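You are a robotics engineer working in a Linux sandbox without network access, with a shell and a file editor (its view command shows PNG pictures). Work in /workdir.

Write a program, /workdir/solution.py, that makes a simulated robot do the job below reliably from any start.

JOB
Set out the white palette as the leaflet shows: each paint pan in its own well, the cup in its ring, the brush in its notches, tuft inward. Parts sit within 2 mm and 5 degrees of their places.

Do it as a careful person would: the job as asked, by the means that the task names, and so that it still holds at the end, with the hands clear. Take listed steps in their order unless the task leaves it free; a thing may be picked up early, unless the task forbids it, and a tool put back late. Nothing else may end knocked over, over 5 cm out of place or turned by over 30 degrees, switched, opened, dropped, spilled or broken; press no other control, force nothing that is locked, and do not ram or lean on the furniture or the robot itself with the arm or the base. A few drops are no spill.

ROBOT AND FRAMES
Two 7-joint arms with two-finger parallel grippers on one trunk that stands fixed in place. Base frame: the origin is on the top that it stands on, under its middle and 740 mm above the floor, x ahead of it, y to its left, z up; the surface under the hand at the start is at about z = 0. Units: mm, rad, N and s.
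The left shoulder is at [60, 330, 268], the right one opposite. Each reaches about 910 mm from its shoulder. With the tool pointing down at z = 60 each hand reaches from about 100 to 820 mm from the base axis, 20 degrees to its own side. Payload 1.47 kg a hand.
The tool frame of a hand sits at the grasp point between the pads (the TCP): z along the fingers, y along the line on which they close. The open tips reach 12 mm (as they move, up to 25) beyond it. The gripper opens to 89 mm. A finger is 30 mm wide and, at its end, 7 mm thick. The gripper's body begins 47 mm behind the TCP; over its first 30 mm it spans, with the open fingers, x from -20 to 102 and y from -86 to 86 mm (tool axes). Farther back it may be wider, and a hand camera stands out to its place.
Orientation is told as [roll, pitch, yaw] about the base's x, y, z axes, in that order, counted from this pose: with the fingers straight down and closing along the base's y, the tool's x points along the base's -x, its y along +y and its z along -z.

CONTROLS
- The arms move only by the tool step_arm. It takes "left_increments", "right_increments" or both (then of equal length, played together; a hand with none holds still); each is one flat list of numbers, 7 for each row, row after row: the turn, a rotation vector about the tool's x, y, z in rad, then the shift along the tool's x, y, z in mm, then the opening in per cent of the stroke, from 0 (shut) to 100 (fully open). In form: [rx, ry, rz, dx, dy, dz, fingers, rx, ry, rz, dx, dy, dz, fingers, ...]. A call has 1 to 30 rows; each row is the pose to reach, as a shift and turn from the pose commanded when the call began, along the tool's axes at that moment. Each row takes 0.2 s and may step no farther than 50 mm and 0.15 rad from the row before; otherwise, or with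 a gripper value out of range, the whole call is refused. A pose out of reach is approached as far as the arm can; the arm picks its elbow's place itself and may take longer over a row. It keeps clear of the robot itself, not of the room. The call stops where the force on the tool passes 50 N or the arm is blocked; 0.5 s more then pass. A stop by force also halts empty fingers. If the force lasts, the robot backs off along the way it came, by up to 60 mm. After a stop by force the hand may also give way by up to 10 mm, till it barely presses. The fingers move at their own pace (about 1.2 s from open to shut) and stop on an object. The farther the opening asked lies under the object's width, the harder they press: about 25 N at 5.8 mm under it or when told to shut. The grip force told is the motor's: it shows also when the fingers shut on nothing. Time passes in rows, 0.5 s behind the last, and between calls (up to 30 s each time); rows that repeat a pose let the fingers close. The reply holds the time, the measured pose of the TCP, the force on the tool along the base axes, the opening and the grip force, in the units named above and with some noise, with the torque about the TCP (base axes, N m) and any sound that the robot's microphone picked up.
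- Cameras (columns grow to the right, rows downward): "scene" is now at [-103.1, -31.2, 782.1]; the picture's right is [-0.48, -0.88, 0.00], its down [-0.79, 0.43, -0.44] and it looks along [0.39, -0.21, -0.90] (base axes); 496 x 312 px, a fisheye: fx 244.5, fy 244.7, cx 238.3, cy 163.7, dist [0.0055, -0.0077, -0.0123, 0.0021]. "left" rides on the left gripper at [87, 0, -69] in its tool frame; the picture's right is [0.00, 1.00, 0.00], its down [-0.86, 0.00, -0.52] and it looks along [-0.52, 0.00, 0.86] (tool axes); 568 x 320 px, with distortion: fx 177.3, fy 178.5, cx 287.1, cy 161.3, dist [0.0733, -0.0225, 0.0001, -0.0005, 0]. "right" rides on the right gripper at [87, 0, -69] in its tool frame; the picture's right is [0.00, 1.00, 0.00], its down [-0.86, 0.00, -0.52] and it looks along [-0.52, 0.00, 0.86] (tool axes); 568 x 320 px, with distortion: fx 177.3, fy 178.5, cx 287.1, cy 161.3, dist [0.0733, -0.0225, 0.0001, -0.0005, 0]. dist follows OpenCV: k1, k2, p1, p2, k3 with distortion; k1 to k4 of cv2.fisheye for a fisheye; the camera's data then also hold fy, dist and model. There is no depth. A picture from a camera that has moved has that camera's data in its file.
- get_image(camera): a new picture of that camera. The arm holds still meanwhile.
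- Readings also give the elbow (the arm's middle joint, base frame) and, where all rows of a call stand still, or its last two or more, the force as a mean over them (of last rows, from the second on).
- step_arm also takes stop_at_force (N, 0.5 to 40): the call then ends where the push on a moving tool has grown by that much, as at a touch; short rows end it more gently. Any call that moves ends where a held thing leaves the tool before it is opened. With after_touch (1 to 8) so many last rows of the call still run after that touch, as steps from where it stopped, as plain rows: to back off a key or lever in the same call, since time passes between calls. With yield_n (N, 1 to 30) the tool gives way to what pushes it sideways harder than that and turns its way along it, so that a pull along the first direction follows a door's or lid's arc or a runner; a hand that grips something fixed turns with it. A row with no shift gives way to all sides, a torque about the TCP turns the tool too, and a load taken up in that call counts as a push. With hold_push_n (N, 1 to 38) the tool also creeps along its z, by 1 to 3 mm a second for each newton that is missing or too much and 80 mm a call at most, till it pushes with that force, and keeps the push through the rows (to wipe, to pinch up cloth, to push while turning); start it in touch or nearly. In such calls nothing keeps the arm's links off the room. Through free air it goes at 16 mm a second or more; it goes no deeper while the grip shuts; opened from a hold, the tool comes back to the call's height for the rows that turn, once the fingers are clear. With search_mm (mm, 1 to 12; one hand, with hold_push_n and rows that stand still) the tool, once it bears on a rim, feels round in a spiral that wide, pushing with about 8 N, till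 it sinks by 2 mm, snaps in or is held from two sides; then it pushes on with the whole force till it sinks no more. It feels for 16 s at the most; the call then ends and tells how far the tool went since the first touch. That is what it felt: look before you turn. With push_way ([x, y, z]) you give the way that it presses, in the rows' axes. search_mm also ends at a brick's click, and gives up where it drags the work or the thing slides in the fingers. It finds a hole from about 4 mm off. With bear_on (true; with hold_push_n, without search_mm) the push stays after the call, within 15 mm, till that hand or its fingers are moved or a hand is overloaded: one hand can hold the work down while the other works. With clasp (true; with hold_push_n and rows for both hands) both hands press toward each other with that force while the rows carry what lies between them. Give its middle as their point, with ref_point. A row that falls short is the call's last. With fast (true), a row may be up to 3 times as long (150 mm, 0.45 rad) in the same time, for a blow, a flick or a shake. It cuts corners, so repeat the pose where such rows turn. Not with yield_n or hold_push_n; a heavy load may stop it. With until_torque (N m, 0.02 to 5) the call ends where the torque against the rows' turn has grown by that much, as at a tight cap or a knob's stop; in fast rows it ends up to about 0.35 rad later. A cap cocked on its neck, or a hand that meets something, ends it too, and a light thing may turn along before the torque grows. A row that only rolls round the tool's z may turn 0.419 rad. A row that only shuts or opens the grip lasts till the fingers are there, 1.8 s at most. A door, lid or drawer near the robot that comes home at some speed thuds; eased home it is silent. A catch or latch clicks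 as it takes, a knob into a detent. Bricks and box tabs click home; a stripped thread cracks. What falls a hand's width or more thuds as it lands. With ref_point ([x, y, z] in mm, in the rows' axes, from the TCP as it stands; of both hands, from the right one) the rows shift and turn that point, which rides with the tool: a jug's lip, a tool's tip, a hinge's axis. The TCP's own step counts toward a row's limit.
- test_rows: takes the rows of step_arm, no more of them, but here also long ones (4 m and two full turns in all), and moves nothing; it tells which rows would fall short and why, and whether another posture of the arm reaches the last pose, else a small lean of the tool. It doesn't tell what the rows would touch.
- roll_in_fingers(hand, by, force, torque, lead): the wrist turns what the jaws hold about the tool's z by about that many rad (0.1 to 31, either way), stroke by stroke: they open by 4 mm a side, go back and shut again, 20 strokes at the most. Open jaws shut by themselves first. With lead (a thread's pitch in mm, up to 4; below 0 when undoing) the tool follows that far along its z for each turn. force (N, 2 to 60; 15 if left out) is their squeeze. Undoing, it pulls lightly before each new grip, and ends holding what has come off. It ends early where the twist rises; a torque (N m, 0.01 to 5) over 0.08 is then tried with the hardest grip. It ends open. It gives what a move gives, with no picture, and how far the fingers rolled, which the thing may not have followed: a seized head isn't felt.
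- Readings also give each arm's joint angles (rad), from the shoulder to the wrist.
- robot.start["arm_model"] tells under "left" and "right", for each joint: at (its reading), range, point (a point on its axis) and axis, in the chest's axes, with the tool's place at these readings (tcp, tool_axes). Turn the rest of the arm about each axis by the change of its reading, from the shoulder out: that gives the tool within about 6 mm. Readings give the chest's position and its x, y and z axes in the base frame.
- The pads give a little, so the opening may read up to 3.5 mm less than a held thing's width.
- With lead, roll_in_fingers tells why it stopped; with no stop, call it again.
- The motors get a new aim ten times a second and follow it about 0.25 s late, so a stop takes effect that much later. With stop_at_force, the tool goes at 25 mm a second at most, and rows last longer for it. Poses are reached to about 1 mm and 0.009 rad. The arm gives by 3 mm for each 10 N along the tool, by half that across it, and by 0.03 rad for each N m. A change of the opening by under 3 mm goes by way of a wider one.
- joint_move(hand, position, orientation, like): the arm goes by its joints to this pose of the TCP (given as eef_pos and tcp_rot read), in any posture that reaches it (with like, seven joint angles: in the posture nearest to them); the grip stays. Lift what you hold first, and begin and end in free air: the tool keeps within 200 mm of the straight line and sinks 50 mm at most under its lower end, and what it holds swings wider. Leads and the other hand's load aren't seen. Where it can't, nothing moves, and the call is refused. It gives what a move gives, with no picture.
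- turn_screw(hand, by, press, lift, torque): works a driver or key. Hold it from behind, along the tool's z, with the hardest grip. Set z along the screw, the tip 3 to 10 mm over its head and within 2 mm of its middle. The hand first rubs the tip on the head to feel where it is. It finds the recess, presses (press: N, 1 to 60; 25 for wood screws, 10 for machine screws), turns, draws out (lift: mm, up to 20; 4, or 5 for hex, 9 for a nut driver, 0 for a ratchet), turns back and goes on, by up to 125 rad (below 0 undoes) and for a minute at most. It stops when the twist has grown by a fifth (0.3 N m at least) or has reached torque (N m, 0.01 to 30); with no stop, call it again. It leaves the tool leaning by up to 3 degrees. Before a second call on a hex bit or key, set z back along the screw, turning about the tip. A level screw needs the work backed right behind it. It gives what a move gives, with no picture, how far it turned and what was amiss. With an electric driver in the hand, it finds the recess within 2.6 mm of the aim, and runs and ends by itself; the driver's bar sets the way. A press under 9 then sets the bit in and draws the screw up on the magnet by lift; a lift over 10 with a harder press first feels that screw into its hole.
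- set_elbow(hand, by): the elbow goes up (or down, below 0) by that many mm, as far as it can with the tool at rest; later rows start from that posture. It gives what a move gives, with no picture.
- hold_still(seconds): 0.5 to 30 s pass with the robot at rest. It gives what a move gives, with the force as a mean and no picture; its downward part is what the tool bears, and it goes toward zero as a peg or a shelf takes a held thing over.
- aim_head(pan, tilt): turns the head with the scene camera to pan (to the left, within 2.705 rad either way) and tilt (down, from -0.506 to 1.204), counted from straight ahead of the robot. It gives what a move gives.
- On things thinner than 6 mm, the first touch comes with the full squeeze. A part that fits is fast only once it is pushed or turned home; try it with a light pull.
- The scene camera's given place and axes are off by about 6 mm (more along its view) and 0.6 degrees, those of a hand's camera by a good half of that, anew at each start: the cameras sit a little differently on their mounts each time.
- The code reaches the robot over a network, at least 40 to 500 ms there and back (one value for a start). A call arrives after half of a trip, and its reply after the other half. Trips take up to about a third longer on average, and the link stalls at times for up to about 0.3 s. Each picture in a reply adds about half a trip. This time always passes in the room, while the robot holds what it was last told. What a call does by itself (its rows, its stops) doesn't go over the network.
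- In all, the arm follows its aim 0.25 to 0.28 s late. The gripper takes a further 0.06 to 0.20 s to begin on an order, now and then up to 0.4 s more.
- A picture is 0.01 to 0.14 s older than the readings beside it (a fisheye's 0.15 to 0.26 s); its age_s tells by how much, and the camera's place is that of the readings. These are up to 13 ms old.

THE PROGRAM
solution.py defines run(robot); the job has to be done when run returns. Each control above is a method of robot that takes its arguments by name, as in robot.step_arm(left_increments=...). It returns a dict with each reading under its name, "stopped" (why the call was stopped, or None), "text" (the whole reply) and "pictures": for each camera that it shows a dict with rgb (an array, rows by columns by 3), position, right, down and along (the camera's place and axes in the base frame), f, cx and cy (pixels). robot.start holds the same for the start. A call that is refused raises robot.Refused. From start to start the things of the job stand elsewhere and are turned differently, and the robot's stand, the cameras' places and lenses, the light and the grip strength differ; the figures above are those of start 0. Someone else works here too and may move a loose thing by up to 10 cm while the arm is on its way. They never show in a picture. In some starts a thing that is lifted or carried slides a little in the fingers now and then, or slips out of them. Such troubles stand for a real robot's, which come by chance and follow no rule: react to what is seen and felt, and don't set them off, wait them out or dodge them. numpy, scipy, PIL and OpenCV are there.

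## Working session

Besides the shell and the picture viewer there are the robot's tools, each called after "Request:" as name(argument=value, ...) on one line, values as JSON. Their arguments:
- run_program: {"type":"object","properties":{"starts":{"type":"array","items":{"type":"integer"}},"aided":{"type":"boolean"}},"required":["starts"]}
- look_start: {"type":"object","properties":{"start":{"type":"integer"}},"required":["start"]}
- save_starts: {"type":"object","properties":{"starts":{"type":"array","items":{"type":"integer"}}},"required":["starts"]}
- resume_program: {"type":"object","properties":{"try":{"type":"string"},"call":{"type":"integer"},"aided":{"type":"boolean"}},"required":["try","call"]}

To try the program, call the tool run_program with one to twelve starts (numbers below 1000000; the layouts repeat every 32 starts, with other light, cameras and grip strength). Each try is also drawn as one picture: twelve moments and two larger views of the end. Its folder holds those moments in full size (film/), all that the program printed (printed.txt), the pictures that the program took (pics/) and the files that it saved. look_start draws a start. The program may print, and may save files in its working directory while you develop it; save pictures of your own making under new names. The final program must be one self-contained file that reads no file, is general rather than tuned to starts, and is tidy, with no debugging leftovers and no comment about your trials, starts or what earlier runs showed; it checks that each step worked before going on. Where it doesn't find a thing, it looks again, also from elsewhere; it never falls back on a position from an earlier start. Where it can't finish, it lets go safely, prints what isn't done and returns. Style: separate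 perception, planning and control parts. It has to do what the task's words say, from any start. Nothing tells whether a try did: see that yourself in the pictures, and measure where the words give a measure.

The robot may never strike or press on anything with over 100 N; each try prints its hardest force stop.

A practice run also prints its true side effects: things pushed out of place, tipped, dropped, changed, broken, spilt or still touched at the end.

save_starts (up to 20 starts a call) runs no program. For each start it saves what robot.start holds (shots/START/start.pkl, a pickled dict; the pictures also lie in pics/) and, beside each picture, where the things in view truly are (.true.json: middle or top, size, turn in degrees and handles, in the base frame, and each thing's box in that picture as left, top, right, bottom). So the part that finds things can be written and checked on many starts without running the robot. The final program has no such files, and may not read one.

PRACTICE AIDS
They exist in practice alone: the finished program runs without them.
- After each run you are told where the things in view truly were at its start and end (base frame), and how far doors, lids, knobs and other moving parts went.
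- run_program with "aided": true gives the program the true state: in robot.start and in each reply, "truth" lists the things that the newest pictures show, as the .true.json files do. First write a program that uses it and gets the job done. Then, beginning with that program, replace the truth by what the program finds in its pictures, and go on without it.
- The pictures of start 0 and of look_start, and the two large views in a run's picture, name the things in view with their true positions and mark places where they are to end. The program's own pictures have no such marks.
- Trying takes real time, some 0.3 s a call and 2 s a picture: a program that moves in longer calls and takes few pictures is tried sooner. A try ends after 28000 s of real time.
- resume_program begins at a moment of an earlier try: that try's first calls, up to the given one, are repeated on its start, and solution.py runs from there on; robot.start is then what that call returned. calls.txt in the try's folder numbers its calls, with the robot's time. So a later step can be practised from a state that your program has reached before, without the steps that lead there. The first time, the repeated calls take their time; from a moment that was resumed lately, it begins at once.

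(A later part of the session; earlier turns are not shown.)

```bash
cd /workdir; cat src/p3*.py
```

```text
# ---- The room and what lies in it ----------------------------------------------------

FAR = 80.0
DIRECTIONS = np.array([pose(yaw=yaw, pitch=-rise)[:3, 0] for rise in (-25, 0, 20, 45, 70)
                       for yaw in np.arange(0, 360, 22.5)] + [[0, 0, 1], [0, 0, -1]])


class Solid:
    """A convex obstacle, held as the planes that enclose it."""

    def __init__(self, corners, frame=np.eye(4)):
        corners = carry(frame, corners)
        self.normals = DIRECTIONS @ frame[:3, :3].T
        self.offsets = (corners @ self.normals.T).max(axis=0)
        self.low, self.high = corners.min(axis=0), corners.max(axis=0)


def gaps(solids, balls):
    """How far each sphere (x, y, z, radius) is from the nearest solid, up to FAR."""
    centres, radii = balls.reshape(-1, 4)[:, :3], balls.reshape(-1, 4)[:, 3]
    lows, highs = centres.T - radii - FAR, centres.T + radii + FAR
    result = np.full(len(radii), FAR)
    for solid in solids:
        near = np.flatnonzero((lows < solid.high[:, None]).all(axis=0) & (highs > solid.low[:, None]).all(axis=0))
        outside = (centres[near] @ solid.normals.T - solid.offsets).max(axis=1)
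        result[near] = np.minimum(result[near], outside - radii[near])
    return result.reshape(balls.shape[:-1])


TABLE = Solid(box(4000, 4000, -50, 0))
LOW_CLUTTER = Solid(box(4000, 4000, -50, 20))
HEAD_POST = [Solid(drum(48, 0, 25)), Solid(box(76, 56, 0, 290)), Solid(drum(90, 720, 880), pose(-120)),
             Solid(np.vstack([box(76, 56, 230, 290), box(60, 56, 720, 720, x=-120)]))]
LEAFLET_HEIGHT, LEAFLET_LEAN, LEAFLETS_BEYOND = 272.0, 96.0, 300.0


class Room:
    """The walls and the standing leaflets, judged by where the bare table has been seen."""

    def __init__(self):
        self.grid = Grid((-200, -1000), (950, 1400), 5)
        self.bare = np.zeros(self.grid.shape, bool)
        self.flat = np.zeros(self.grid.shape, bool)
        self.tall = self.back = self.left = self.solids = None

    def add(self, view):
        points = self.grid.at(0)
        table = cv2.morphologyEx(view.table.astype(np.uint8), cv2.MORPH_CLOSE, np.ones((2, 2)))
        table = cv2.erode(table, cv2.getStructuringElement(cv2.MORPH_ELLIPSE, (7, 7)))
        self.bare |= (view.sample(table, points) > 0.99) & (unit(view.origin - points)[..., 2] > 0.45)
        self.rebuild()

    def rebuild(self):
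        x, y = self.grid.xy[:, 0, 0], self.grid.xy[0, :, 1]
        table = ndimage.binary_opening(self.bare, np.ones((4, 4)))
        self.back, self.left = x[table.any(axis=1)].max() - 5, y[table.any(axis=0)].max() - 5
        unknown = ndimage.binary_opening(~(self.bare | self.flat), np.ones((15, 15)))
        self.tall = unknown & (x > LEAFLETS_BEYOND)[:, None]
        self.solids = [Solid(box(200, 4000, -50, 2000, x=self.back + 100)),
                       Solid(box(4000, 200, -50, 2000, y=self.left + 100))]
        fronts = x[self.tall.argmax(axis=0)].reshape(-1, 6).min(axis=1) - 5
        feet = ndimage.minimum_filter1d(np.where(y[::6] < self.left - 30, fronts, self.back), 3)
        for side, front, foot in zip(y[::6], fronts, feet):
            if side < self.left - 30 and front < self.back - 60:
                ridge = max(front, foot + LEAFLET_LEAN)
                step = LEAFLET_HEIGHT * np.clip((front - foot) / LEAFLET_LEAN, 0, 1)
                section = [(front, 0), (front, step), (ridge, LEAFLET_HEIGHT), (self.back, LEAFLET_HEIGHT), (self.back, 0)]
                self.solids.append(Solid([(a, side + b, z) for a, z in section for b in (-4, 29)]))

    def is_open(self, frame):
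        """Whether a place lies on the table and clear of the leaflets."""
        inside = frame[0, 3] < self.back and frame[1, 3] < self.left
        return inside and not self.grid.read(self.tall, carry(frame, drum(20, 0))).all()


BRUSH_REST = 15.0


@dataclass(eq=False)
class Thing:
    """A loose part."""
    kind: Kind
    pose: np.ndarray
    seen_from: float = np.inf                       # range of the view that gave the pose
    tones: list = field(default_factory=list)       # of a pan's paint, one for each sighting

    @property
    def body(self):
        return self.kind.body(self.pose)

    @property
    def outline(self):
        """The room that it takes, in its own frame; a raised brush comes with what it lies on."""
        is_propped = self.kind is BRUSH and self.pose[2, 3] > 2 * BRUSH.lying
        return box(159, 28, -self.pose[2, 3], 5) if is_propped else self.kind.shape


class Scene:
    """All that is known of the room, the palette and the parts."""

    def __init__(self):
        self.room = Room()
        self.palette = None
        self.things = []
        self.seated = set()

    def place(self, name):
        return self.palette @ PLACES[name]

    def is_over_palette(self, frame, margin=0.0):
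        if self.palette is None:
            return False
        offset = (inv(self.palette) @ frame)[:2, 3]
        return all(abs(offset) < np.array([PLATE_LENGTH, PLATE_WIDTH]) / 2 + margin)

    def solids(self, without=None):
        """The low obstacles: the palette and the parts."""
        solids = [Solid(thing.outline, thing.pose) for thing in self.things if thing is not without]
        if self.palette is not None:
            solids += [Solid(body, self.palette) for body in PALETTE_BODY]
            solids += [Solid(KINDS[name].shape, self.place(name)) for name in self.seated]
        return solids

    def covering(self, view, frame):
        """The bodies that may hide edges of the palette, were it at this pose; the seated pans apart."""
        seated = {name: KINDS[name].body(frame @ PLACES[name]) for name in self.seated}
        standing = [carry(frame, body) for body in PALETTE_BODY[1:]] + [thing.body for thing in self.things]
        return (standing + view.load + [body for name, body in seated.items() if name not in PAINTS],
                [body for name, body in seated.items() if name in PAINTS])

    def move_palette(self, frame):
        self.palette = frame
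        self.room.flat |= self.room.grid.footprint(carry(frame, PALETTE_BODY[0]), 10)
        self.room.rebuild()

    def find_palette(self, view, free_lens=False):
        """Looks for the palette all over a view."""
        guesses = [guess for guess in suggest_palettes(view, view.surroundings(450, 4))
                   if guess[0, 3] < self.room.back - 180 and guess[1, 3] < self.room.left - 60]
        fits = [fit_palette([view], guess @ pose(yaw=yaw), self, (8, 6, 4, 3, 2, 1.5), free_lens)
                for guess in guesses[:4] for yaw in (0, 180)]
        fits = [fit for fit in fits if fit.holds and fit.marks > 15 and fit.doubt < (9 if free_lens else 1)]
        if fits:
            self.move_palette(max(fits, key=lambda fit: fit.marks).pose)
        return bool(fits)

    def follow_palette(self, view):
        """Takes the palette's pose from a calibrated view, if the view gives it."""
        if view.shows(carry(self.palette, EDGE_POINTS)).mean() < 0.2:
            return
        fit = fit_palette([view], self.palette, self)
        if not fit.holds and self.find_palette(view):
            fit = fit_palette([view], self.palette, self)
        if fit.holds and fit.marks > 8 and fit.doubt < 0.35:
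            self.move_palette(fit.pose)
            view.palette = fit.pose

    def find_parts(self, view, on_palette=False):
        """Drops the things that a view shows to be gone, and notes those that it shows."""
        self.things = [thing for thing in self.things if not self.is_gone(thing, view)]
        grid = view.surroundings(340, 2)
        for kind in (CUP, BRUSH, PAN):
            height = PLATE_TOP + kind.lying if on_palette else BRUSH_REST if kind is BRUSH else 0
            fits = []
            for guess in SUGGEST[kind](view, grid, height):
                if self.is_over_palette(guess) == on_palette and self.is_worth_fitting(kind, guess, view):
                    fit = fit_part(kind, [view], guess, masked=view.load)
                    fits += [fit] if is_convincing(kind, fit) else []
            fits.sort(key=lambda fit: -fit.score)
            for fit in fits if kind is PAN else fits[:1]:
                self.note(kind, fit, view)

    @staticmethod
    def is_gone(thing, view):
        points = carry(thing.pose, box(16, 6, thing.kind.top / 2, thing.kind.top))
        return view.range_to(thing.pose) < 520 and view.table_share(points) > 0.9

    def is_worth_fitting(self, kind, guess, view):
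        top = carry(guess, [0, 0, kind.top])
        if view.range_to(guess) > 520 or unit(view.origin - top)[2] < 0.45 or not self.room.is_open(guess):
            return False
        if not view.shows(kind.body(guess)).mean() > 0.7:
            return False
        if not self.is_over_palette(guess) and view.table_share(carry(guess, drum(40, 0))) < 0.2:
            return False
        others = [carry(thing.pose, thing.outline) for thing in self.things if thing.kind not in (kind, PAN)]
        others += [KINDS[name].body(self.place(name)) for name in self.seated]
        return not view.sample(view.cover(others + view.load), top[None, None])[0, 0]

    def note(self, kind, fit, view):
        """Merges a sighting with the thing that is known there."""
        known = [thing for thing in self.things if thing.kind is kind and apart(thing.pose, fit.pose) < 18]
        thing = known[0] if known else Thing(kind, fit.pose)
        self.things = [other for other in self.things if other not in known] + [thing]
        if view.range_to(fit.pose) < max(1.2 * thing.seen_from, 260):
            thing.pose, thing.seen_from = turned_like(kind, fit.pose, thing.pose), view.range_to(fit.pose)
        thing.tones.append(tone(fit.colours[-1]))
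        self.room.flat |= self.room.grid.footprint(thing.body, 10)

    def measure(self, thing, view):
        """Takes a thing's pose from a close view; if the view doesn't show it, the thing is forgotten."""
        others = [other.body for other in self.things if other is not thing]
        others += [KINDS[name].body(self.place(name)) for name in self.seated]
        fit = fit_part(thing.kind, [view], thing.pose, masked=others)
        if fit and thing.kind is BRUSH and not self.is_over_palette(fit.pose):
            free = fit_part(BRUSH, [view], fit.pose, AT_ANY_HEIGHT, masked=others).pose
            height = min((BRUSH.lying, BRUSH_REST), key=lambda height: abs(height - free[2, 3]))
            fit = fit_part(BRUSH, [view], raised(free, height - free[2, 3]), masked=others)
        if not is_convincing(thing.kind, fit):
            self.things.remove(thing)
            return False
        thing.pose = fit.pose
        return True

    def fit_seated(self, name, views, spread):
        """Fits a part at its place, in the palette's frame; None if the views don't show it there."""
        kind = KINDS[name]
        others = [KINDS[other].body(PLACES[other]) for other in self.seated - {name}]
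        fit = fit_part(kind, [view.seen_in(view.palette) for view in views], PLACES[name], spread, masked=others,
                       rough=kind is BRUSH)
        debug('fit', name, len(views), fit and ((inv(PLACES[name]) @ fit.pose)[:3, 3], np.array(difference(PLACES[name], fit.pose)), float(round(fit.score, 2)), bool(is_convincing(kind, fit)), fit.colours.round().astype(int).tolist()))
        return fit if is_convincing(kind, fit) else None

    @staticmethod
    def is_in_place(name, fit):
        if fit is None or not is_near(PLACES[name], fit.pose, *KINDS[name].leeway):
            return False
        distances = dict(zip(PAINTS, norm(PAINT_TONES - tone(fit.colours[-1]), axis=1)))
        return name not in PAINTS or distances[name] < min(distances.values()) + 0.15

    def judge(self, name, views):
        """Measures a seated part in views from several sides; if it is out of place, it counts as loose again."""
        fit = self.fit_seated(name, views, AT_ANY_HEIGHT)
        if not self.is_in_place(name, fit):
            self.seated.remove(name)
            if fit:
                self.things.append(Thing(KINDS[name], self.palette @ fit.pose, 0, [tone(fit.colours[-1])]))

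    def named(self):
        """The loose things by name; each paint goes to one pan at most."""
        names = [name for name in PAINTS if name not in self.seated]
        pans = [thing for thing in self.things if thing.kind is PAN]
        result = {}
        if names and pans:
            tones = [np.median(pan.tones, axis=0) for pan in pans]
            distances = cdist(tone(np.array([PAINTS[name] for name in names])), tones)
            costs = np.minimum(distances, 0.5) + [0.04 / len(pan.tones) for pan in pans]
            result = {names[i]: pans[j] for i, j in zip(*optimize.linear_sum_assignment(costs))
                      if distances[i, j] < min(0.5, distances[:, j].min() + 0.12)}
        for name in ("cup", "brush"):
            fitting = [thing for thing in self.things if thing.kind is KINDS[name]]
            if fitting and name not in self.seated:
                result[name] = max(fitting, key=lambda thing: len(thing.tones))
        return result
```

```bash
cd /workdir; cat src/p4*.py
```

```text
# ======================================================================================
# Planning
# ======================================================================================

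SWIVELS = (0.0, 0.45, 0.9, -0.45, -0.9)
LEANS = (0, 12, -12, 25, -25, 35, 45, 55)
HOVER = 55.0            # height of the hand over a grip while it travels and looks
APPROACH_PLAY = 14.0    # how much wider than a part the fingers are when they come
RELEASE_PLAY = 6.0      # and when they leave


def finger_balls(opening):
    """Spheres that cover the fingers, in the tool's frame."""
    inner, tip = opening / 2, tip_depth(opening)
    balls = [(x, inner + 3.5, tip - back, 3.8) for x in (-12, -4, 4, 12) for back in (3.5, 12)]
    balls += [(x, inner + 6, tip - back, 7) for x in (-9, 0, 9) for back in (24, 38)]
    return np.vstack([balls, np.array(balls) * [1, -1, 1, 1]])


def gripper_balls(opening):
    """Spheres that cover the knuckles, the gripper's body and the camera."""
    return np.array([(0, side * y, z, radius) for side in (-1, 1)
                     for y, z, radius in [(opening / 2 + 14, -36, 17), (opening / 4 + 32, -62, 24), (20, -105, 40)]]
                    + [(87, 0, -72, 22), (55, 0, -100, 18)])


def carry_balls(frames, balls):
    """Spheres moved by each of several frames."""
    centres = balls[:, :3] @ frames[:, :3, :3].transpose(0, 2, 1) + frames[:, None, :3, 3]
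    return np.dstack([centres, np.broadcast_to(balls[:, 3], centres.shape[:2])])


def ball_gaps(balls, others):
    """The least distance between two sets of spheres, for each posture."""
    distances = norm(balls[..., :, None, :3] - others[..., None, :, :3], axis=-1)
    return (distances - balls[..., :, None, 3] - others[..., None, :, 3]).min(axis=(-1, -2))


class Arm:
    """Kinematics and shape of one arm; its methods take many postures at once."""

    def __init__(self, hand, start):
        model = start["arm_model"][hand]
        chest, tool = np.eye(4), np.eye(4)
        chest[:3, :3], chest[:3, 3] = np.transpose(start["chest axes"]), start["chest position"]
        tool[:3, :3], tool[:3, 3] = np.transpose(model["tool_axes"]), model["tcp"]
        self.side = 1 if hand == "left" else -1
        self.at, self.range = np.array(model["at"]), np.array(model["range"])
        self.points, self.axes = carry(chest, model["point"]), unit(np.array(model["axis"])) @ chest[:3, :3].T
        self.tool = chest @ tool
        self.base = self.points[0] * [1, 1, 0]
        self.flange = Solid(drum(64, 0, 22) + self.base)
        self.link_of, self.shape = self.model_balls()

    def model_balls(self):
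        """Spheres that cover the links in the model's posture, and the link of each."""
        _, shoulder, upper_end, elbow, wrist, _, flange = self.points
        across_shoulder, across_elbow, across_wrist = self.axes[[1, 3, 5]] * self.side
        upper, down = unit(upper_end - shoulder), self.tool[:3, 2]
        fore = self.axes[4] * np.sign(self.axes[4] @ (wrist - elbow))
        links = [[(self.base + [0, 0, z], 55) for z in (40, 85, 130, 175, 220)],
                 [(shoulder + 5 * across_shoulder, 62)],
                 [(shoulder - 62 * across_shoulder, 58), (shoulder + 70 * upper - 45 * across_shoulder, 55),
                  (shoulder + 140 * upper, 55), (shoulder + 210 * upper, 50)],
                 [(elbow, 55)],
                 [(elbow + 55 * across_elbow, 50), (wrist - 282 * fore + 35 * across_elbow, 48), (wrist - 222 * fore, 48)],
                 [(wrist - 162 * fore, 46), (wrist - 102 * fore, 44), (wrist - 45 * fore - 20 * across_wrist, 38),
                  (wrist - 35 * across_wrist, 42)],
                 [(wrist + 30 * across_wrist, 42), *[(flange - back * down, 45) for back in (95, 45, 0)]]]
        return (np.array([index for index, link in enumerate(links) for _ in link]),
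                np.array([(*centre, radius) for link in links for centre, radius in link]))

    def motions(self, joints):
        """How each link has moved from the model's posture: postures x 8 x 4 x 4."""
        turns = Rotation.from_rotvec(((joints - self.at)[..., None] * self.axes).reshape(-1, 3)).as_matrix()
        motions = np.tile(np.eye(4), (len(joints), 8, 1, 1))
        motions[:, 1:, :3, :3] = turns.reshape(-1, 7, 3, 3)
        motions[:, 1:, :3, 3] = self.points - np.einsum("njab,jb->nja", motions[:, 1:, :3, :3], self.points)
        for link in range(2, 8):
            motions[:, link] = motions[:, link - 1] @ motions[:, link]
        return motions

    def tools(self, joints):
        return self.motions(joints)[:, 7] @ self.tool

    def balls(self, joints, opening):
        """Spheres on the links, then on the gripper without its fingers."""
        motions = self.motions(joints)
        links = np.einsum("nmab,mb->nma", motions[:, self.link_of, :3], np.c_[self.shape[:, :3], np.ones(len(self.shape))])
        links = np.dstack([links, np.broadcast_to(self.shape[:, 3], links.shape[:2])])
        return np.hstack([links, carry_balls(motions[:, 7] @ self.tool, gripper_balls(opening))])

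    def own_gaps(self, balls):
        """How far wrist and gripper keep from the arm's column and upper part."""
        return ball_gaps(balls[:, np.searchsorted(self.link_of, 6):], balls[:, :np.searchsorted(self.link_of, 3)])

    def refine(self, tools, joints, rounds=14):
        """Postures near the given ones that reach the tool poses with the third joint kept; NaN for none."""
        joints = np.array(joints, float)
        for _ in range(rounds):
            motions = self.motions(joints)
            reached = motions[:, 7] @ self.tool
            axes = np.einsum("njab,jb->nja", motions[:, :7, :3, :3], self.axes)
            points = np.einsum("njab,jb->nja", motions[:, :7, :3, :3], self.points) + motions[:, :7, :3, 3]
            slopes = np.dstack([np.cross(axes, reached[:, None, :3, 3] - points), 200 * axes])
            slopes[:, 2] = 0
            turn = Rotation.from_matrix(tools[:, :3, :3] @ reached[:, :3, :3].transpose(0, 2, 1)).as_rotvec()
            error = np.hstack([tools[:, :3, 3] - reached[:, :3, 3], 200 * turn])
            step = (slopes @ np.linalg.solve(slopes.transpose(0, 2, 1) @ slopes + 30 * np.eye(6), error[..., None]))[..., 0]
            joints += step / np.maximum(1, abs(step).max(axis=1, keepdims=True) / 0.5)
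        joints[:, 6] = (joints[:, 6] + np.pi) % (2 * np.pi) - np.pi
        return joints, (norm(error, axis=1) < 1) & (self.slack(joints) > 0.07) & (joints[:, 3] > 0.65)

    def slack(self, joints):
        return np.minimum(joints - self.range[:, 0], self.range[:, 1] - joints).min(axis=1)

    def postures(self, tools):
        """For each tool pose a posture at each swivel of the elbow, and whether it reaches the pose."""
        wrists = tools[:, :3, 3] - 247 * tools[:, :3, 2] - self.base
        azimuths = np.arctan2(wrists[:, 1], wrists[:, 0])
        yaws = np.arctan2(tools[:, 0, 1], -tools[:, 1, 1])
        seeds = np.tile([0, 0.1, 0, 2.2, 0, 0.85, 0.0], (len(tools), 1))
        seeds[:, 0], seeds[:, 6] = -self.side * azimuths, -self.side * (azimuths - yaws)
        found = {0.0: self.refine(tools, seeds)}
        for swivel in SWIVELS[1:]:
            step = np.sign(swivel) * SWIVELS[1]
            found[swivel] = self.refine(tools, found[swivel - step][0] + [-step, 0, step, 0, 0, 0, 0], 9)
        return tuple(np.stack(values, axis=1) for values in zip(*found.values()))

    def over_table(self, radius, azimuth, height):
        """An upright tool pose about the arm's base with the wrist in the middle of its range."""
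        return pose(*self.base, azimuth) @ pose(radius, 0, height, 180) @ TOOL_DOWN


@dataclass
class Stance:
    """A pose of a tool with the posture that holds it."""
    hand: str
    tool: np.ndarray
    joints: np.ndarray
    cost: float = 0.0


@dataclass
class Grip:
    """A way to hold a part, and the stances above where it is taken and where it is put."""
    width: float
    hold: np.ndarray        # the tool's pose in the part's frame
    take: Stance
    put: Stance
    goal: np.ndarray

    @property
    def cost(self):
        return self.take.cost + self.put.cost


def holding(kind, yaw, width, lean, tips):
    """The tool's pose in a part's frame, with the lowest corner of the fingers at the height tips."""
    tool = pose(yaw=yaw, pitch=lean) @ TOOL_DOWN
    downhill = np.sign(lean)
    corner = carry(tool, [-15 * downhill, 0, tip_depth(width)])
    ahead = carry(pose(yaw=yaw), [downhill * np.interp(abs(lean), [0, 12, 25, 45, 55], [15, 8, 3.4, 0, -1]), 0, 0])
    tool[:3, 3] = np.array([kind.grip_x, 0, tips - 0.7 * abs(downhill)]) + ahead - corner
    return tool


def looking(target, distance, yaw, elevation):
    """The tool's pose at which its camera looks at a point."""
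    tool = pose(yaw=yaw, pitch=elevation - 90 + CAMERA_SLANT) @ TOOL_DOWN
    sight = np.array([-np.sin(np.radians(CAMERA_SLANT)), 0, np.cos(np.radians(CAMERA_SLANT))])
    tool[:3, 3] = target - carry(tool, CAMERA_MOUNT + distance * sight)
    return tool


def crowding(gap, least, scale):
    """The cost of a gap: endless below the least one, and fading beyond it."""
    return np.where(gap < least, np.inf, 4 * np.exp(-np.maximum(gap - least, 0) / scale))


class Planner:
    """Chooses hands, grips, postures and routes that keep clear of all that is known."""

    def __init__(self, start, scene):
        self.scene = scene
        self.arms = {hand: Arm(hand, start) for hand in HANDS}
        self.failed = []    # (hand, tool pose) that the robot could not take up

    @staticmethod
    def other(hand):
        return HANDS[1 - HANDS.index(hand)]

    def arm_gaps(self, hand, balls, low):
        """How far an arm's moving spheres keep from the room, the low obstacles and the arm itself."""
        arm = self.arms[hand]
        moving = balls[:, np.searchsorted(arm.link_of, 2):]
        fixed = gaps(self.scene.room.solids + HEAD_POST + [TABLE] + low, moving).min(axis=1)
        return np.minimum(fixed, arm.own_gaps(balls))

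    def rests(self, hand):
        """Stances in which a hand can wait, high over the table."""
        arm = self.arms[hand]
        tools = np.array([arm.over_table(radius, azimuth * arm.side, 370)
                          for azimuth in (0, 35, 70, 105, -30) for radius in (300, 200)])
        joints, valid = arm.postures(tools)
        pairs = np.argwhere(valid & (np.abs(SWIVELS) != SWIVELS[1]))
        clear = self.arm_gaps(hand, arm.balls(joints[tuple(pairs.T)], STROKE), [])
        return [Stance(hand, tools[i], joints[i, j], 0.05 * i + abs(SWIVELS[j]) + float(crowding(gap, 0, 20)))
                for (i, j), gap in zip(pairs, clear) if gap >= min(30, clear.max())]

    def stances(self, hand, tools, opening, lift=0.0, without=None, floor=0.0):
        """For each tool pose the best stance, lift above it; its cost is endless if there is none.

        The fingers may touch what is no higher than the floor, and the thing named as without.
        """
        arm, other = self.arms[hand], self.arms[self.other(hand)]
        low = self.scene.solids(without) + [arm.flange, other.flange]
        near_fingers = [solid for solid in low + self.scene.room.solids + HEAD_POST if solid.high[2] > floor + 1]
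        tool_costs = crowding(gaps(near_fingers, carry_balls(tools, finger_balls(opening))).min(axis=1), 0.5, 2.5)
        tool_costs[[any(failed == hand and is_near(tool, pose_, 8, 8) for failed, pose_ in self.failed)
                    for tool in raised(tools, lift)]] = np.inf
        joints, valid = arm.postures(tools)
        rows, columns = np.nonzero(valid & np.isfinite(tool_costs)[:, None])
        costs = np.full(valid.shape, np.inf)
        if len(rows):
            below = joints[rows, columns]
            above, reached = arm.refine(raised(tools[rows], lift), below, 6)
            waiting = other.balls(np.array([rest.joints for rest in self.rests(self.other(hand))]), STROKE)
            balls = [arm.balls(postures, opening) for postures in (below, above)]
            gap = np.minimum(*[self.arm_gaps(hand, spheres, low) for spheres in balls])
            gap = np.minimum(gap, np.max([ball_gaps(balls[0][:, -14:], spheres[:12]) for spheres in waiting], axis=0))
            costs[rows, columns] = (crowding(gap, 5, 12) + crowding(arm.slack(below), 0, 0.08)
                                    + crowding(abs(below[:, 5]), 0, 0.1) + crowding(below[:, 3], 0.6, 0.15)
                                    + np.where(reached & (abs(above - below).max(axis=1) < 0.8), 0, np.inf))
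            joints[rows, columns] = above
        costs += tool_costs[:, None] + 0.6 * np.abs(SWIVELS)
        return [Stance(hand, raised(tool, lift), joints[i, j], costs[i, j])
                for i, (tool, j) in enumerate(zip(tools, costs.argmin(axis=1)))]

    def viewpoints(self, hand, target, distances, elevations, opening=STROKE):
        """The stances from which a hand's camera looks at a point, the easiest first."""
        tools = np.array([looking(target, distance, yaw, elevation) for distance in distances
                          for elevation in elevations for yaw in range(0, 360, 30)])
        stances = self.stances(hand, tools[tools[:, 2, 3] > 95], opening)
        return sorted((stance for stance in stances if stance.cost < 3), key=lambda stance: stance.cost)

    @staticmethod
    def effort(stance, joints):
        return 0.15 * norm(stance.joints - joints)

    @staticmethod
    def most_different(stances, visited):
        """The stance that is least like those visited, if one is unlike them all."""
        def novelty(stance):
            differences = [difference(stance.tool, other.tool) for other in visited]
            return min((distance / 3 + angle for distance, angle in differences), default=100)

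        fresh = [stance for stance in stances if novelty(stance) > 30]
        return max(fresh, key=lambda stance: novelty(stance) - 25 * stance.cost, default=None)

    def surface_under(self, frame):
        return PLATE_TOP if self.scene.is_over_palette(frame) else 0.0

    def takes(self, hand, thing, holds, width):
        floor = self.surface_under(thing.pose)
        play = APPROACH_PLAY if floor == 0 else RELEASE_PLAY
        stances = self.stances(hand, thing.pose @ holds, width + play, HOVER, thing, floor)
        if floor == 0 and thing.kind is not BRUSH:
            room = self.scene.room
            landings = carry_balls(thing.pose @ holds, finger_balls(width + play + 8))
            for stance, bare in zip(stances, room.grid.read(room.bare, landings)):
                stance.cost += 1 - bare.mean()
        return stances

    def puts(self, hand, kind, goal, holds, width, without=None):
        """For each hold the best stance over a goal, with the goal turned as that stance needs it."""
        goals = [goal @ pose(yaw=yaw) for yaw in kind.alike]
        tools = np.array([turned @ hold for hold in holds for turned in goals])
        stances = self.stances(hand, tools, width + RELEASE_PLAY, HOVER, without, self.surface_under(goal))
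        return [min(zip(stances[i:i + len(goals)], goals), key=lambda pair: pair[0].cost)
                for i in range(0, len(stances), len(goals))]

    def grip(self, thing, goal, hands):
        """The best way to bring a thing to a goal in one go, or None."""
        kind, options = thing.kind, []
        tips = max(kind.tips, self.surface_under(thing.pose) + 1.5 - thing.pose[2, 3],
                   self.surface_under(goal) + 1.5 - goal[2, 3])
        for hand, (yaw, width) in itertools.product(hands, kind.grips):
            holds = np.array([holding(kind, yaw, width, lean, tips) for lean in LEANS])
            takes = self.takes(hand, thing, (np.array([pose(yaw=turn) for turn in kind.alike])[:, None] @ holds).reshape(-1, 4, 4), width)
            if min(take.cost for take in takes) == np.inf:
                continue
            for i, (put, turned) in enumerate(self.puts(hand, kind, goal, holds, width, thing)):
                turn, take = min(zip(kind.alike, takes[i::len(LEANS)]), key=lambda pair: pair[1].cost)
                take.cost += max(LEANS[i] / 12, -LEANS[i] / 8)
                options.append(Grip(width, pose(yaw=turn) @ holds[i], take, put, turned @ pose(yaw=-turn)))
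        return min((option for option in options if option.cost < np.inf), key=lambda option: option.cost, default=None)

    def free_spots(self, kind, near):
        """Poses on the bare table with room around them, those near a point first."""
        room, grid = self.scene.room, Grid((140, -500), (460, 900), 40)
        points = grid.at(0).reshape(-1, 3)
        space = np.minimum(room.grid.read(ndimage.distance_transform_edt(room.bare) * room.grid.cell, points),
                           gaps(self.scene.solids(), np.c_[points, np.zeros(len(points))]))
        for arm in self.arms.values():
            space[norm(points - arm.base, axis=1) < 240] = 0
        points, space = points[space > 35], space[space > 35]
        order = np.argsort(norm(points[:, :2] - near[:2, 3], axis=1) - 5 * space)
        spots = [pose(*points[i, :2], kind.lying, yaw) for i in order[:12]
                 for yaw in {PAN: (0, 45), CUP: (0,), BRUSH: range(0, 360, 45)}[kind]]
        solids = self.scene.solids() + room.solids
        return [spot for spot in spots if room.grid.read(room.bare, kind.body(spot)).all()
                and gaps(solids, carry_balls(spot[None], kind.balls)).min() > 10]

    def relay(self, thing, goal, hands):
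        """A grip that brings a thing to a spot from which one of the hands can bring it to the goal."""
        for spot in self.free_spots(thing.kind, goal)[:16]:
            second = self.grip(Thing(thing.kind, spot), goal, hands)
            first = second and self.grip(thing, spot, HANDS)
            if first:
                return first
        return None

    def clearance(self, hand, joints, opening, load, others):
        """For postures of a travelling arm, the gap to all things, the other arm's spheres included."""
        arm = self.arms[hand]
        low = self.scene.solids() + [arm.flange for arm in self.arms.values()]
        balls = arm.balls(joints, opening)
        ends = carry_balls(arm.tools(joints), np.vstack([finger_balls(opening)[::2], load]))
        return np.min([self.arm_gaps(hand, balls, low), ball_gaps(np.hstack([balls, ends]), others) - 10,
                       ball_gaps(ends, balls[:, :np.searchsorted(arm.link_of, 3)]),
                       gaps(self.scene.room.solids + HEAD_POST + low + [LOW_CLUTTER], ends).min(axis=1)], axis=0)

    def route(self, hand, start, goal, opening, load, others):
        """Postures to pass on the way from one to another; None if there is no free way."""
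        arm = self.arms[hand]
        wanted = min(18.0, self.clearance(hand, np.array([start, goal]), opening, load, others).min() - 2)

        def least_gaps(pairs):
            ways = [np.linspace(a, b, 3 + int(abs(b - a).max() / 0.15 + abs(b - a)[:4].max() / 0.07)) for a, b in pairs]
            gap = self.clearance(hand, np.vstack(ways), opening, load, others)
            return np.minimum.reduceat(gap, np.cumsum([0] + [len(way) for way in ways[:-1]]))

        if least_gaps([(start, goal)])[0] >= wanted:
            return [goal]
        nodes = np.vstack([start, goal, self.stopovers(arm, start), self.stopovers(arm, goal)])
        pairs = np.array(list(itertools.combinations(range(len(nodes)), 2)))
        gap = np.full((len(nodes),) * 2, np.inf)
        gap[tuple(pairs.T)] = gap[tuple(pairs.T[::-1])] = least_gaps(nodes[pairs])
        heights = arm.tools(nodes)[:, 2, 3]
        lengths = 0.3 + cdist(nodes, nodes) + np.maximum.outer(heights, heights) / 150 + np.maximum(wanted - gap, 0) ** 2
        previous, way = dijkstra(lengths, indices=0, return_predecessors=True)[1], [1]
        while way[0]:
            way.insert(0, previous[way[0]])
        return list(nodes[way[1:]]) if gap[way[:-1], way[1:]].min() > min(wanted - 3, 3) else None

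    @staticmethod
    def stopovers(arm, joints):
        """Postures higher up, and nearer to the middle of the arm's reach, with the tool turned the same."""
        tool = arm.tools(joints[None])[0]
        outward = (tool[:3, 3] - arm.base) * [1, 1, 0]
        tools = np.array([pose(*(unit(outward) * radius - outward)) @ raised(tool, rise)
                          for radius in (norm(outward), 310) for rise in (30, 110, max(370 - tool[2, 3], 0))])
        postures, valid = arm.refine(tools, np.tile(joints, (len(tools), 1)))
        postures = postures[valid & (abs(postures - joints)[:, 6] < 2)]
        folded = [[joints[0] + joints[2], -0.6, 0, 2.15, 0, 1.6, joints[6]]]
        return np.vstack([postures, folded])
```

```bash
cd /workdir; cat src/p5*.py
```

```text
# ======================================================================================
# Control
# ======================================================================================

PUSH = 9.0      # N with which a part is pressed home
GIVE = 0.3      # mm by which the arm gives for each N
HOPS = [(0, 0), (1.6, 0), (-1.6, 0), (0, 1.4), (0, -1.4), (3.2, 0), (-3.2, 0)]


class Setback(Exception):
    """A step did not work out; it is to be planned and tried anew."""


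class Slip(Exception):
    """A part has left the fingers."""


@dataclass
class Load:
    """A part in a hand."""
    name: str
    thing: Thing
    width: float
    pose: np.ndarray    # in the tool's frame


class Rig:
    """The robot's calls and its latest readings."""

    def __init__(self, robot):
        self.robot, self.readings = robot, robot.start
        self.lenses = {hand: np.zeros(len(LENS_SPREAD)) for hand in HANDS}
        self.fingers = dict.fromkeys(HANDS, STROKE)
        self.loads = dict.fromkeys(HANDS)
        self.last_known = {}    # where each part was last seen or held

    def tool(self, hand):
        return twist(self.readings[f"{hand}_eef_pos"],
                     Rotation.from_euler("xyz", self.readings[f"{hand}_tcp_rot"]).as_rotvec()) @ TOOL_DOWN

    def joints(self, hand):
        return np.array(self.readings[f"{hand}_joint angles"])

    def opening(self, hand):
        return self.readings[f"{hand}_gripper_width"]

    def call(self, control, **arguments):
        """Runs a control that moves something; tells whether it ran to its end."""
        try:
            self.readings = getattr(self.robot, control)(**arguments)
        except self.robot.Refused as refusal:
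            raise Setback(f"{control} was refused: {refusal}") from None
        for hand, load in self.loads.items():
            if load and not self.is_holding(hand, load.width):
                self.loads[hand], self.last_known[load.name] = None, self.tool(hand)
                raise Slip("it left the fingers")
        return not self.readings["stopped"]

    def is_holding(self, hand, width):
        return width - 4.5 < self.opening(hand) < width + 3 and "left the tool" not in str(self.readings["stopped"])

    def rows(self, hand, goal, step, pause):
        """Rows that lead in a straight line from the tool's measured pose to a goal."""
        change = inv(self.tool(hand)) @ goal
        change = np.r_[Rotation.from_matrix(change[:3, :3]).as_rotvec(), change[:3, 3]]
        count = int(np.clip(np.ceil(max(norm(change[:3]) / 0.1, norm(change[3:]) / step)), 1, 30 - pause))
        shares = np.minimum(np.arange(1, count + pause + 1) / count, 1)
        rows = np.c_[np.outer(shares, change), np.full(len(shares), 100 * self.fingers[hand] / STROKE)]
        return {f"{hand}_increments": rows.ravel().tolist()}

    def glide(self, hand, goal, step=20.0, pause=1, **options):
        return self.call("step_arm", **self.rows(hand, goal, step, pause), **options)

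    def can_glide(self, hand, goal):
        return "fall short" not in self.robot.test_rows(**self.rows(hand, goal, 20, 0))["text"]

    def rise(self, hand, height, step=20.0):
        return self.glide(hand, raised(self.tool(hand), height), step, 0)

    def press(self, hand):
        """Presses straight down and gives way sideways; gives the pose reached, and takes the push off again."""
        tool = self.tool(hand)
        self.glide(hand, tool, pause=8, hold_push_n=PUSH, yield_n=1, push_way=(-tool[2, :3]).tolist())
        pressed = self.tool(hand)
        debug('press', self.readings[hand + '_ft_force'], self.readings['stopped'])
        self.rise(hand, PUSH * GIVE)
        return pressed

    def set_fingers(self, hand, opening):
        self.fingers[hand] = opening
        self.glide(hand, self.tool(hand), pause=2)

    def swing(self, hand, tool, joints):
        orientation = Rotation.from_matrix((tool @ TOOL_DOWN)[:3, :3]).as_euler("xyz")
        return self.call("joint_move", hand=hand, position=tool[:3, 3].tolist(),
                         orientation=orientation.tolist(), like=joints.tolist())

    def view(self, camera, picture=None):
        picture = picture or self.robot.get_image(camera=camera)["pictures"][camera]
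        if camera not in HANDS:
            return View(picture)
        tool, load = self.tool(camera), self.loads[camera]
        return View(picture, self.lenses[camera], tool, self.opening(camera),
                    [load.thing.kind.body(tool @ load.pose)] if load else [])


class Worker:
    """Does the job step by step, and checks each step by sight and touch."""

    def __init__(self, robot):
        self.rig, self.scene = Rig(robot), Scene()
        self.planner = Planner(robot.start, self.scene)
        self.calibrated = []

    # ---- Moving ----------------------------------------------------------------------

    def arm_balls(self, hand, joints):
        arm = self.planner.arms[hand]
        return np.hstack([arm.balls(joints, self.rig.opening(hand)),
                          carry_balls(arm.tools(joints), np.array([[0, 0, 0, 45]]))])

    def refuse(self, stance, why):
        """Gives up a stance, so that the next plan does without it."""
        self.planner.failed.append((stance.hand, stance.tool))
        raise Setback(why)

    def follow_route(self, stance):
        """Takes an arm to a stance, round all obstacles and the other arm as it stands."""
        rig, hand, other = self.rig, stance.hand, Planner.other(stance.hand)
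        arm, load = self.planner.arms[hand], rig.loads[hand]
        held = carry_balls(load.pose[None], load.thing.kind.balls)[0] if load else np.zeros((0, 4))
        way = self.planner.route(hand, rig.joints(hand), stance.joints, rig.opening(hand), held,
                                 self.arm_balls(other, rig.joints(other)[None]))
        if way is None:
            self.refuse(stance, "no free way was found")
        postures = [rig.joints(hand)]
        for joints in way:
            pieces = int(np.ceil(max(abs(joints - postures[-1]) / [0.8, 0.8, 0.8, 0.8, 1.5, 1.5, 3.2]) + 1e-6))
            postures += list(np.linspace(postures[-1], joints, pieces + 1)[1:])
        postures = np.array(postures[1:])
        try:
            for tool, joints in zip([*arm.tools(postures)[:-1], stance.tool], postures):
                if not rig.swing(hand, tool, joints):
                    raise Setback(f"the arm was stopped: {rig.readings['stopped']}")
        except Setback as setback:
            self.refuse(stance, str(setback))

    def travel(self, stance):
        """Takes an arm to a stance, after the other one has made room."""
        rig, hand, other = self.rig, stance.hand, Planner.other(stance.hand)
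        arm = self.planner.arms[hand]
        lowest, _ = arm.refine(raised(stance.tool, -HOVER)[None], stance.joints[None], 6)
        ends = self.arm_balls(hand, np.vstack([rig.joints(hand), stance.joints, lowest]))
        swept = self.arm_balls(hand, np.linspace(rig.joints(hand), stance.joints, 8))

        def hindrance(joints):
            waiting = self.arm_balls(other, joints[None])
            return (np.maximum(70 - ball_gaps(ends, waiting).min(), 0) / 10
                    + np.clip(40 - ball_gaps(swept, waiting).min(), 0, 60) / 30)

        rest = min(self.planner.rests(other), key=lambda rest: rest.cost + hindrance(rest.joints))
        if rig.tool(other)[2, 3] < 300 or hindrance(rig.joints(other)) > rest.cost + hindrance(rest.joints) + 0.3:
            self.follow_route(rest)
        self.follow_route(stance)

    def park(self):
        for hand in sorted(HANDS, key=lambda hand: self.rig.tool(hand)[2, 3]):
            self.follow_route(min(self.planner.rests(hand), key=lambda rest: rest.cost))

    def settle(self, hand, goal):
        """Brings the tool to a pose as exactly as it can."""
        for _ in range(2):
            tool = self.rig.tool(hand)
            if apart(tool, goal) < 0.3 and is_near(tool, goal, 1.5, 0.7):
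                break
            if not self.rig.glide(hand, goal, 4, stop_at_force=4):
                raise Setback("the hand met something")

    # ---- Looking ---------------------------------------------------------------------

    def look(self, hand, for_parts=True):
        """Takes a picture with a hand's camera and brings the scene up to date."""
        scene, view = self.scene, self.rig.view(hand)
        if hand in self.calibrated:
            scene.follow_palette(view)
            scene.room.add(view)
        if for_parts:
            scene.find_parts(view)
        return view

    def look_at(self, target, distances, elevations=(90, 70), hands=HANDS):
        """Brings the camera that gets there most easily over a point; gives its hand, or None."""
        stances = [stance for hand in hands
                   for stance in self.planner.viewpoints(hand, target, distances, elevations, self.rig.opening(hand))]
        for stance in sorted(stances, key=lambda stance: stance.cost + self.planner.effort(stance, self.rig.joints(stance.hand)))[:3]:
            with contextlib.suppress(Setback):
                self.travel(stance)
                return stance.hand
        return None

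    def lookouts(self, xs, spacing):
        return [np.array([x, y, 0.0]) for x in xs for y in np.arange(self.scene.room.left - 170, -520, -spacing)]

    def survey(self):
        """Maps the room, finds the palette, calibrates the cameras on it and finds the parts."""
        rig, scene = self.rig, self.scene
        for camera, picture in rig.robot.start["pictures"].items():
            scene.room.add(rig.view(camera, picture))
        for hand in HANDS:
            rig.rise(hand, max(350 - rig.tool(hand)[2, 3], 0), 40)
        scene.room.add(rig.view("scene"))
        self.park()
        for pan in (0.7, -0.6, 0.0):
            rig.call("aim_head", pan=pan, tilt=1.0)
            scene.room.add(rig.view("scene"))
        views = []
        for target in self.lookouts([250], 210):
            hand = self.look_at(target, (400,))
            if hand:
                views.append((hand, rig.view(hand)))
                scene.room.add(views[-1][1])
        for _, view in sorted(views, key=lambda pair: abs(pair[1].origin[1] - 100)):
            if scene.find_palette(view, free_lens=True):
                break
        if scene.palette is None:
            self.search_palette(pose(250))
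        for hand in sorted(HANDS, key=lambda hand: norm(self.planner.arms[hand].base - scene.palette[:3, 3])):
            views += [(hand, view) for view in self.calibrate(hand)]
        if not self.calibrated:
            raise Setback("no camera could be calibrated on the palette")
        for hand, view in sorted(views, key=lambda pair: pair[0] in self.calibrated):
            scene.find_parts(view)
        scene.room.rebuild()

    def calibrate(self, hand):
        """Corrects a hand's camera by pictures of the palette from several sides; gives those pictures."""
        rig, scene = self.rig, self.scene
        views, visited = [], []
        for _ in range(10):
            stances = self.planner.viewpoints(hand, carry(scene.palette, [0, 0, PLATE_TOP]), (185, 260), (90, 62))
            stance = self.planner.most_different(stances, visited)
            if stance is None or len(views) == 5:
                break
            visited.append(stance)
            try:
                self.travel(stance)
            except Setback:
                continue
            view = rig.view(hand)
            scene.room.add(view)
            fit = fit_palette(views + [view], scene.palette, scene, (8, 6, 4, 3, 2, 1.5), free_lens=True)
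            if fit.holds:
                views.append(view)
                rig.lenses[hand][:] = fit.lens
                scene.move_palette(fit.pose)
            else:
                before = scene.palette
                if scene.find_palette(view, free_lens=True) and (len(views) < 2 or not is_near(before, scene.palette, 10, 3)):
                    views, visited = [view], [stance]
                else:
                    scene.move_palette(before)
        if len(views) >= 4:
            self.calibrated.append(hand)
        return views

    def search(self, around, is_found, hands=HANDS):
        """Looks over the table, first where something was last known to be, until it is found."""
        def nearest_first(targets):
            return sorted(targets, key=lambda target: norm(target[:2] - around[:2, 3]))

        for targets, distances in [([around[:3, 3] * [1, 1, 0]], (260, 330)),
                                   (nearest_first(self.lookouts([250], 210)), (400,)),
                                   (nearest_first(self.lookouts([90, 420], 170)), (260, 330))]:
            for target in targets:
                hand = self.look_at(target, distances, hands=hands)
                if hand and is_found(hand):
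                    return True
        return False

    def search_palette(self, around, hands=HANDS):
        def is_found(hand):
            if hand in self.calibrated:
                return self.look(hand, for_parts=False).palette is not None
            return self.scene.find_palette(self.rig.view(hand), free_lens=True)

        if not self.search(around, is_found, hands):
            raise Setback("the palette was not found")

    def locate(self, name):
        def is_found(hand):
            view = self.look(hand)
            if name not in self.scene.named():
                self.scene.find_parts(view, on_palette=True)
            return name in self.scene.named()

        if name not in self.scene.named() and not self.search(self.rig.last_known.get(name, self.scene.palette), is_found):
            raise Setback("it was not found")
        self.rig.last_known[name] = self.scene.named()[name].pose
        return self.scene.named()[name]

    # ---- Taking ----------------------------------------------------------------------

    def take(self, name, thing, grip):
        rig, scene, hand = self.rig, self.scene, grip.take.hand
        play = APPROACH_PLAY if self.planner.surface_under(thing.pose) == 0 else RELEASE_PLAY
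        rig.set_fingers(hand, grip.width + play)
        self.travel(grip.take)
        planned = thing.pose
        view = self.look(hand)
        if scene.named().get(name) is not thing or not scene.measure(thing, view):
            raise Setback("it is no longer there")
        if not is_near(planned, thing.pose, 6, 8):
            raise Setback("it is not where it was")
        goal = thing.pose @ grip.hold
        if not rig.can_glide(hand, goal):
            self.refuse(grip.take, "the grip is out of reach")
        if not (rig.glide(hand, raised(goal, 12), 10, 0, stop_at_force=4) and rig.glide(hand, goal, 4, stop_at_force=4)):
            self.refuse(grip.take, "the fingers met something")
        rig.set_fingers(hand, 0)
        if not rig.is_holding(hand, grip.width):
            rig.set_fingers(hand, grip.width + play)
            raise Setback("the fingers did not close on it")
        scene.things.remove(thing)
        rig.loads[hand] = Load(name, thing, grip.width, squared(inv(rig.tool(hand)) @ thing.pose, inv(grip.hold)))
        rig.rise(hand, HOVER, 15)

    # ---- Putting ---------------------------------------------------------------------

    def let_go(self, hand):
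        rig, load = self.rig, self.rig.loads[hand]
        rig.loads[hand], rig.last_known[load.name] = None, rig.tool(hand)
        rig.set_fingers(hand, load.width + RELEASE_PLAY)
        rig.rise(hand, HOVER, 10)

    def put_down(self, stance):
        """Sets the held part on the table under a stance, where it is loose again."""
        rig, hand = self.rig, stance.hand
        load = rig.loads[hand]
        self.travel(stance)
        view = self.look(hand)
        spot = raised(stance.tool, -HOVER) @ load.pose
        if not view.shows_bare(load.thing.kind.body(spot) * [1, 1, 0]):
            self.refuse(stance, "the spot for it is taken")
        if rig.glide(hand, raised(stance.tool, 8 - HOVER), 10, 0, stop_at_force=4):
            rig.glide(hand, raised(stance.tool, -4 - HOVER), 1.5, 0, stop_at_force=3)
        lying = rig.tool(hand) @ load.pose
        load.thing.pose = pose(*lying[:2, 3], load.thing.kind.lying, yaw_of(lying))
        self.scene.things.append(load.thing)
        self.let_go(hand)

    def put_aside(self, hand):
        """Sets the held part on the nearest free spot of the table."""
        load = self.rig.loads[hand]
        kind = load.thing.kind
        for spot in self.planner.free_spots(kind, self.rig.tool(hand)):
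            (stance, _), = self.planner.puts(hand, kind, spot, [inv(load.pose)], load.width)
            if stance.cost < np.inf:
                return self.put_down(stance)
        raise Setback("there is no free spot to put it down")

    def aim(self, hand, name):
        """Looks at the palette; gives the tool's pose that seats the held part, or None."""
        load = self.rig.loads[hand]
        view = self.look(hand, for_parts=False)
        if view.palette is not None:
            return turned_like(load.thing.kind, self.scene.place(name), view.tool @ load.pose) @ inv(load.pose)
        return None

    def approach(self, hand, name):
        """Brings the held part just over its place, wherever the palette is by then; gives the pose that seats it."""
        rig, scene, load = self.rig, self.scene, self.rig.loads[hand]
        kind = load.thing.kind
        for _ in range(5):
            (stance, _), = self.planner.puts(hand, kind, scene.place(name), [inv(load.pose)], load.width)
            if stance.cost == np.inf:
                raise Setback("its place cannot be reached with this grip")
            self.travel(stance)
            seat = self.aim(hand, name)
            if seat is None:
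                self.search_palette(scene.palette, [hand])
            elif is_near(raised(seat, HOVER), stance.tool, 8, 6):
                if not rig.can_glide(hand, seat):
                    self.refuse(stance, "its place is out of reach")
                if not rig.glide(hand, raised(seat, kind.sink + 5), 10, stop_at_force=4):
                    raise Setback("the way down to its place is not free")
                return seat
        raise Setback("the palette could not be made out")

    def lower(self, hand, seat, sink):
        """Lowers the held part gently from just over a seat; tells whether it has gone all the way in."""
        rig = self.rig
        self.settle(hand, raised(seat, sink + 2))
        if rig.glide(hand, raised(seat, -3), 1, 0, stop_at_force=3):
            return False
        reached = rig.tool(hand)
        debug('lower', (reached - seat)[:3, 3] @ pose(yaw=yaw_of(seat @ TOOL_DOWN))[:3, :3])
        if reached[2, 3] - seat[2, 3] > 0.6:
            reached = rig.press(hand)
            debug('pressed', (reached - seat)[:3, 3] @ pose(yaw=yaw_of(seat @ TOOL_DOWN))[:3, :3], (rig.tool(hand) - seat)[2, 3].round(1), rig.readings[hand + '_ft_force'])
        return reached[2, 3] - seat[2, 3] < 1.3

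    def seat(self, hand, name):
        """Lowers the held part into its place and lets go; if it won't go in, looks again and feels around."""
        rig, kind = self.rig, KINDS[name]
        for hops in (HOPS[:1], HOPS):
            seat = self.approach(hand, name)
            for hop in hops:
                debug('seat', name, hop)
                shift = carry(pose(yaw=yaw_of(seat @ TOOL_DOWN)), [*hop, 0])
                if self.lower(hand, pose(*shift) @ seat, kind.sink):
                    self.let_go(hand)
                    self.scene.seated.add(name)
                    return
                rig.rise(hand, kind.sink + 5, 4)
            rig.rise(hand, seat[2, 3] + HOVER - rig.tool(hand)[2, 3], 15)
        raise Setback("it does not go into its place")

    # ---- The job ---------------------------------------------------------------------

    def views_around(self, point):
        """Pictures of a point of the palette from several sides, each of which gives the palette's pose."""
        scene, views, visited = self.scene, [], []
        for _ in range(8):
            hands = [visited[-1].hand] if views else self.calibrated
            stances = [stance for hand in hands for stance in self.planner.viewpoints(
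                hand, carry(scene.palette, point), (170, 230), (75, 60), self.rig.opening(hand))]
            stance = self.planner.most_different(stances, visited)
            if stance is None or len(views) == 3:
                break
            visited.append(stance)
            with contextlib.suppress(Setback):
                self.travel(stance)
                view = self.look(stance.hand, for_parts=False)
                views += [] if view.palette is None else [view]
        if len(views) < 2:
            self.search_palette(scene.palette, self.calibrated)
            raise Setback("the palette could not be seen from two sides")
        return views

    def verify(self, name, views, spread):
        """Checks a seated part in some views, and from nearby if they leave a doubt."""
        scene = self.scene
        if not (views and scene.is_in_place(name, scene.fit_seated(name, views, spread))):
            scene.judge(name, self.views_around(PLACES[name][:3, 3]))

    def inspect(self):
        views = self.views_around([0, 0, PLATE_TOP])
        for name in PLACES:
            if name in self.scene.seated:
                self.verify(name, views, AT_ANY_HEIGHT)

    def set_out(self, name):
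        """Brings one part to its place, by way of a spot on the table if one grip can't do it."""
        scene, planner = self.scene, self.planner
        for _ in range(3):
            if name in scene.seated:
                return
            thing = self.locate(name)
            if grip := planner.grip(thing, scene.place(name), self.calibrated):
                self.take(name, thing, grip)
                self.seat(grip.take.hand, name)
                view = self.look(grip.take.hand)
                self.verify(name, [] if view.palette is None else [view], ON_SURFACE)
            elif grip := planner.relay(thing, scene.place(name), self.calibrated):
                self.take(name, thing, grip)
                self.put_down(grip.put)
            else:
                scene.things.remove(thing)
                raise Setback("it cannot be reached where it seems to be")
        if name not in scene.seated:
            raise Setback("it is still not in its place")

    def recover(self):
        """Brings the hands up from the table and empties them."""
        for hand in HANDS:
            height = self.rig.tool(hand)[2, 3]
            if height < HOVER + 15:
                self.rig.rise(hand, HOVER + 35 - height, 10)
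            if self.rig.loads[hand]:
                self.put_aside(hand)

    def persist(self, what, step, tries):
        """Runs a step again after each setback; tells whether it worked in the end."""
        self.planner.failed.clear()
        for _ in range(tries):
            try:
                self.recover()
                step()
                return True
            except (Setback, Slip) as setback:
                print(f"{what}: {setback}")
        return False

    def work(self):
        scene = self.scene
        if self.persist("survey", self.survey, 3):
            debug('survey', self.calibrated, self.scene.palette[:2, 3], yaw_of(self.scene.palette), {h: l * [1, 1, 1, 1e3, 1e3, 1e3, 100, 1, 1] for h, l in self.rig.lenses.items()}, len(self.scene.things), [n for n in PLACES if n not in self.scene.named()])
            for _ in range(2):
                for name in PLACES:
                    self.persist(name, functools.partial(self.set_out, name), 7)
                self.persist("inspection", self.inspect, 3)
                if len(scene.seated) == len(PLACES):
                    break
        self.persist("parking", self.park, 3)
        missing = [name for name in PLACES if name not in scene.seated]
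        print("Not in place: " + ", ".join(missing) if missing else "The palette is set out.")


def run(robot):
    Worker(robot).work()
```

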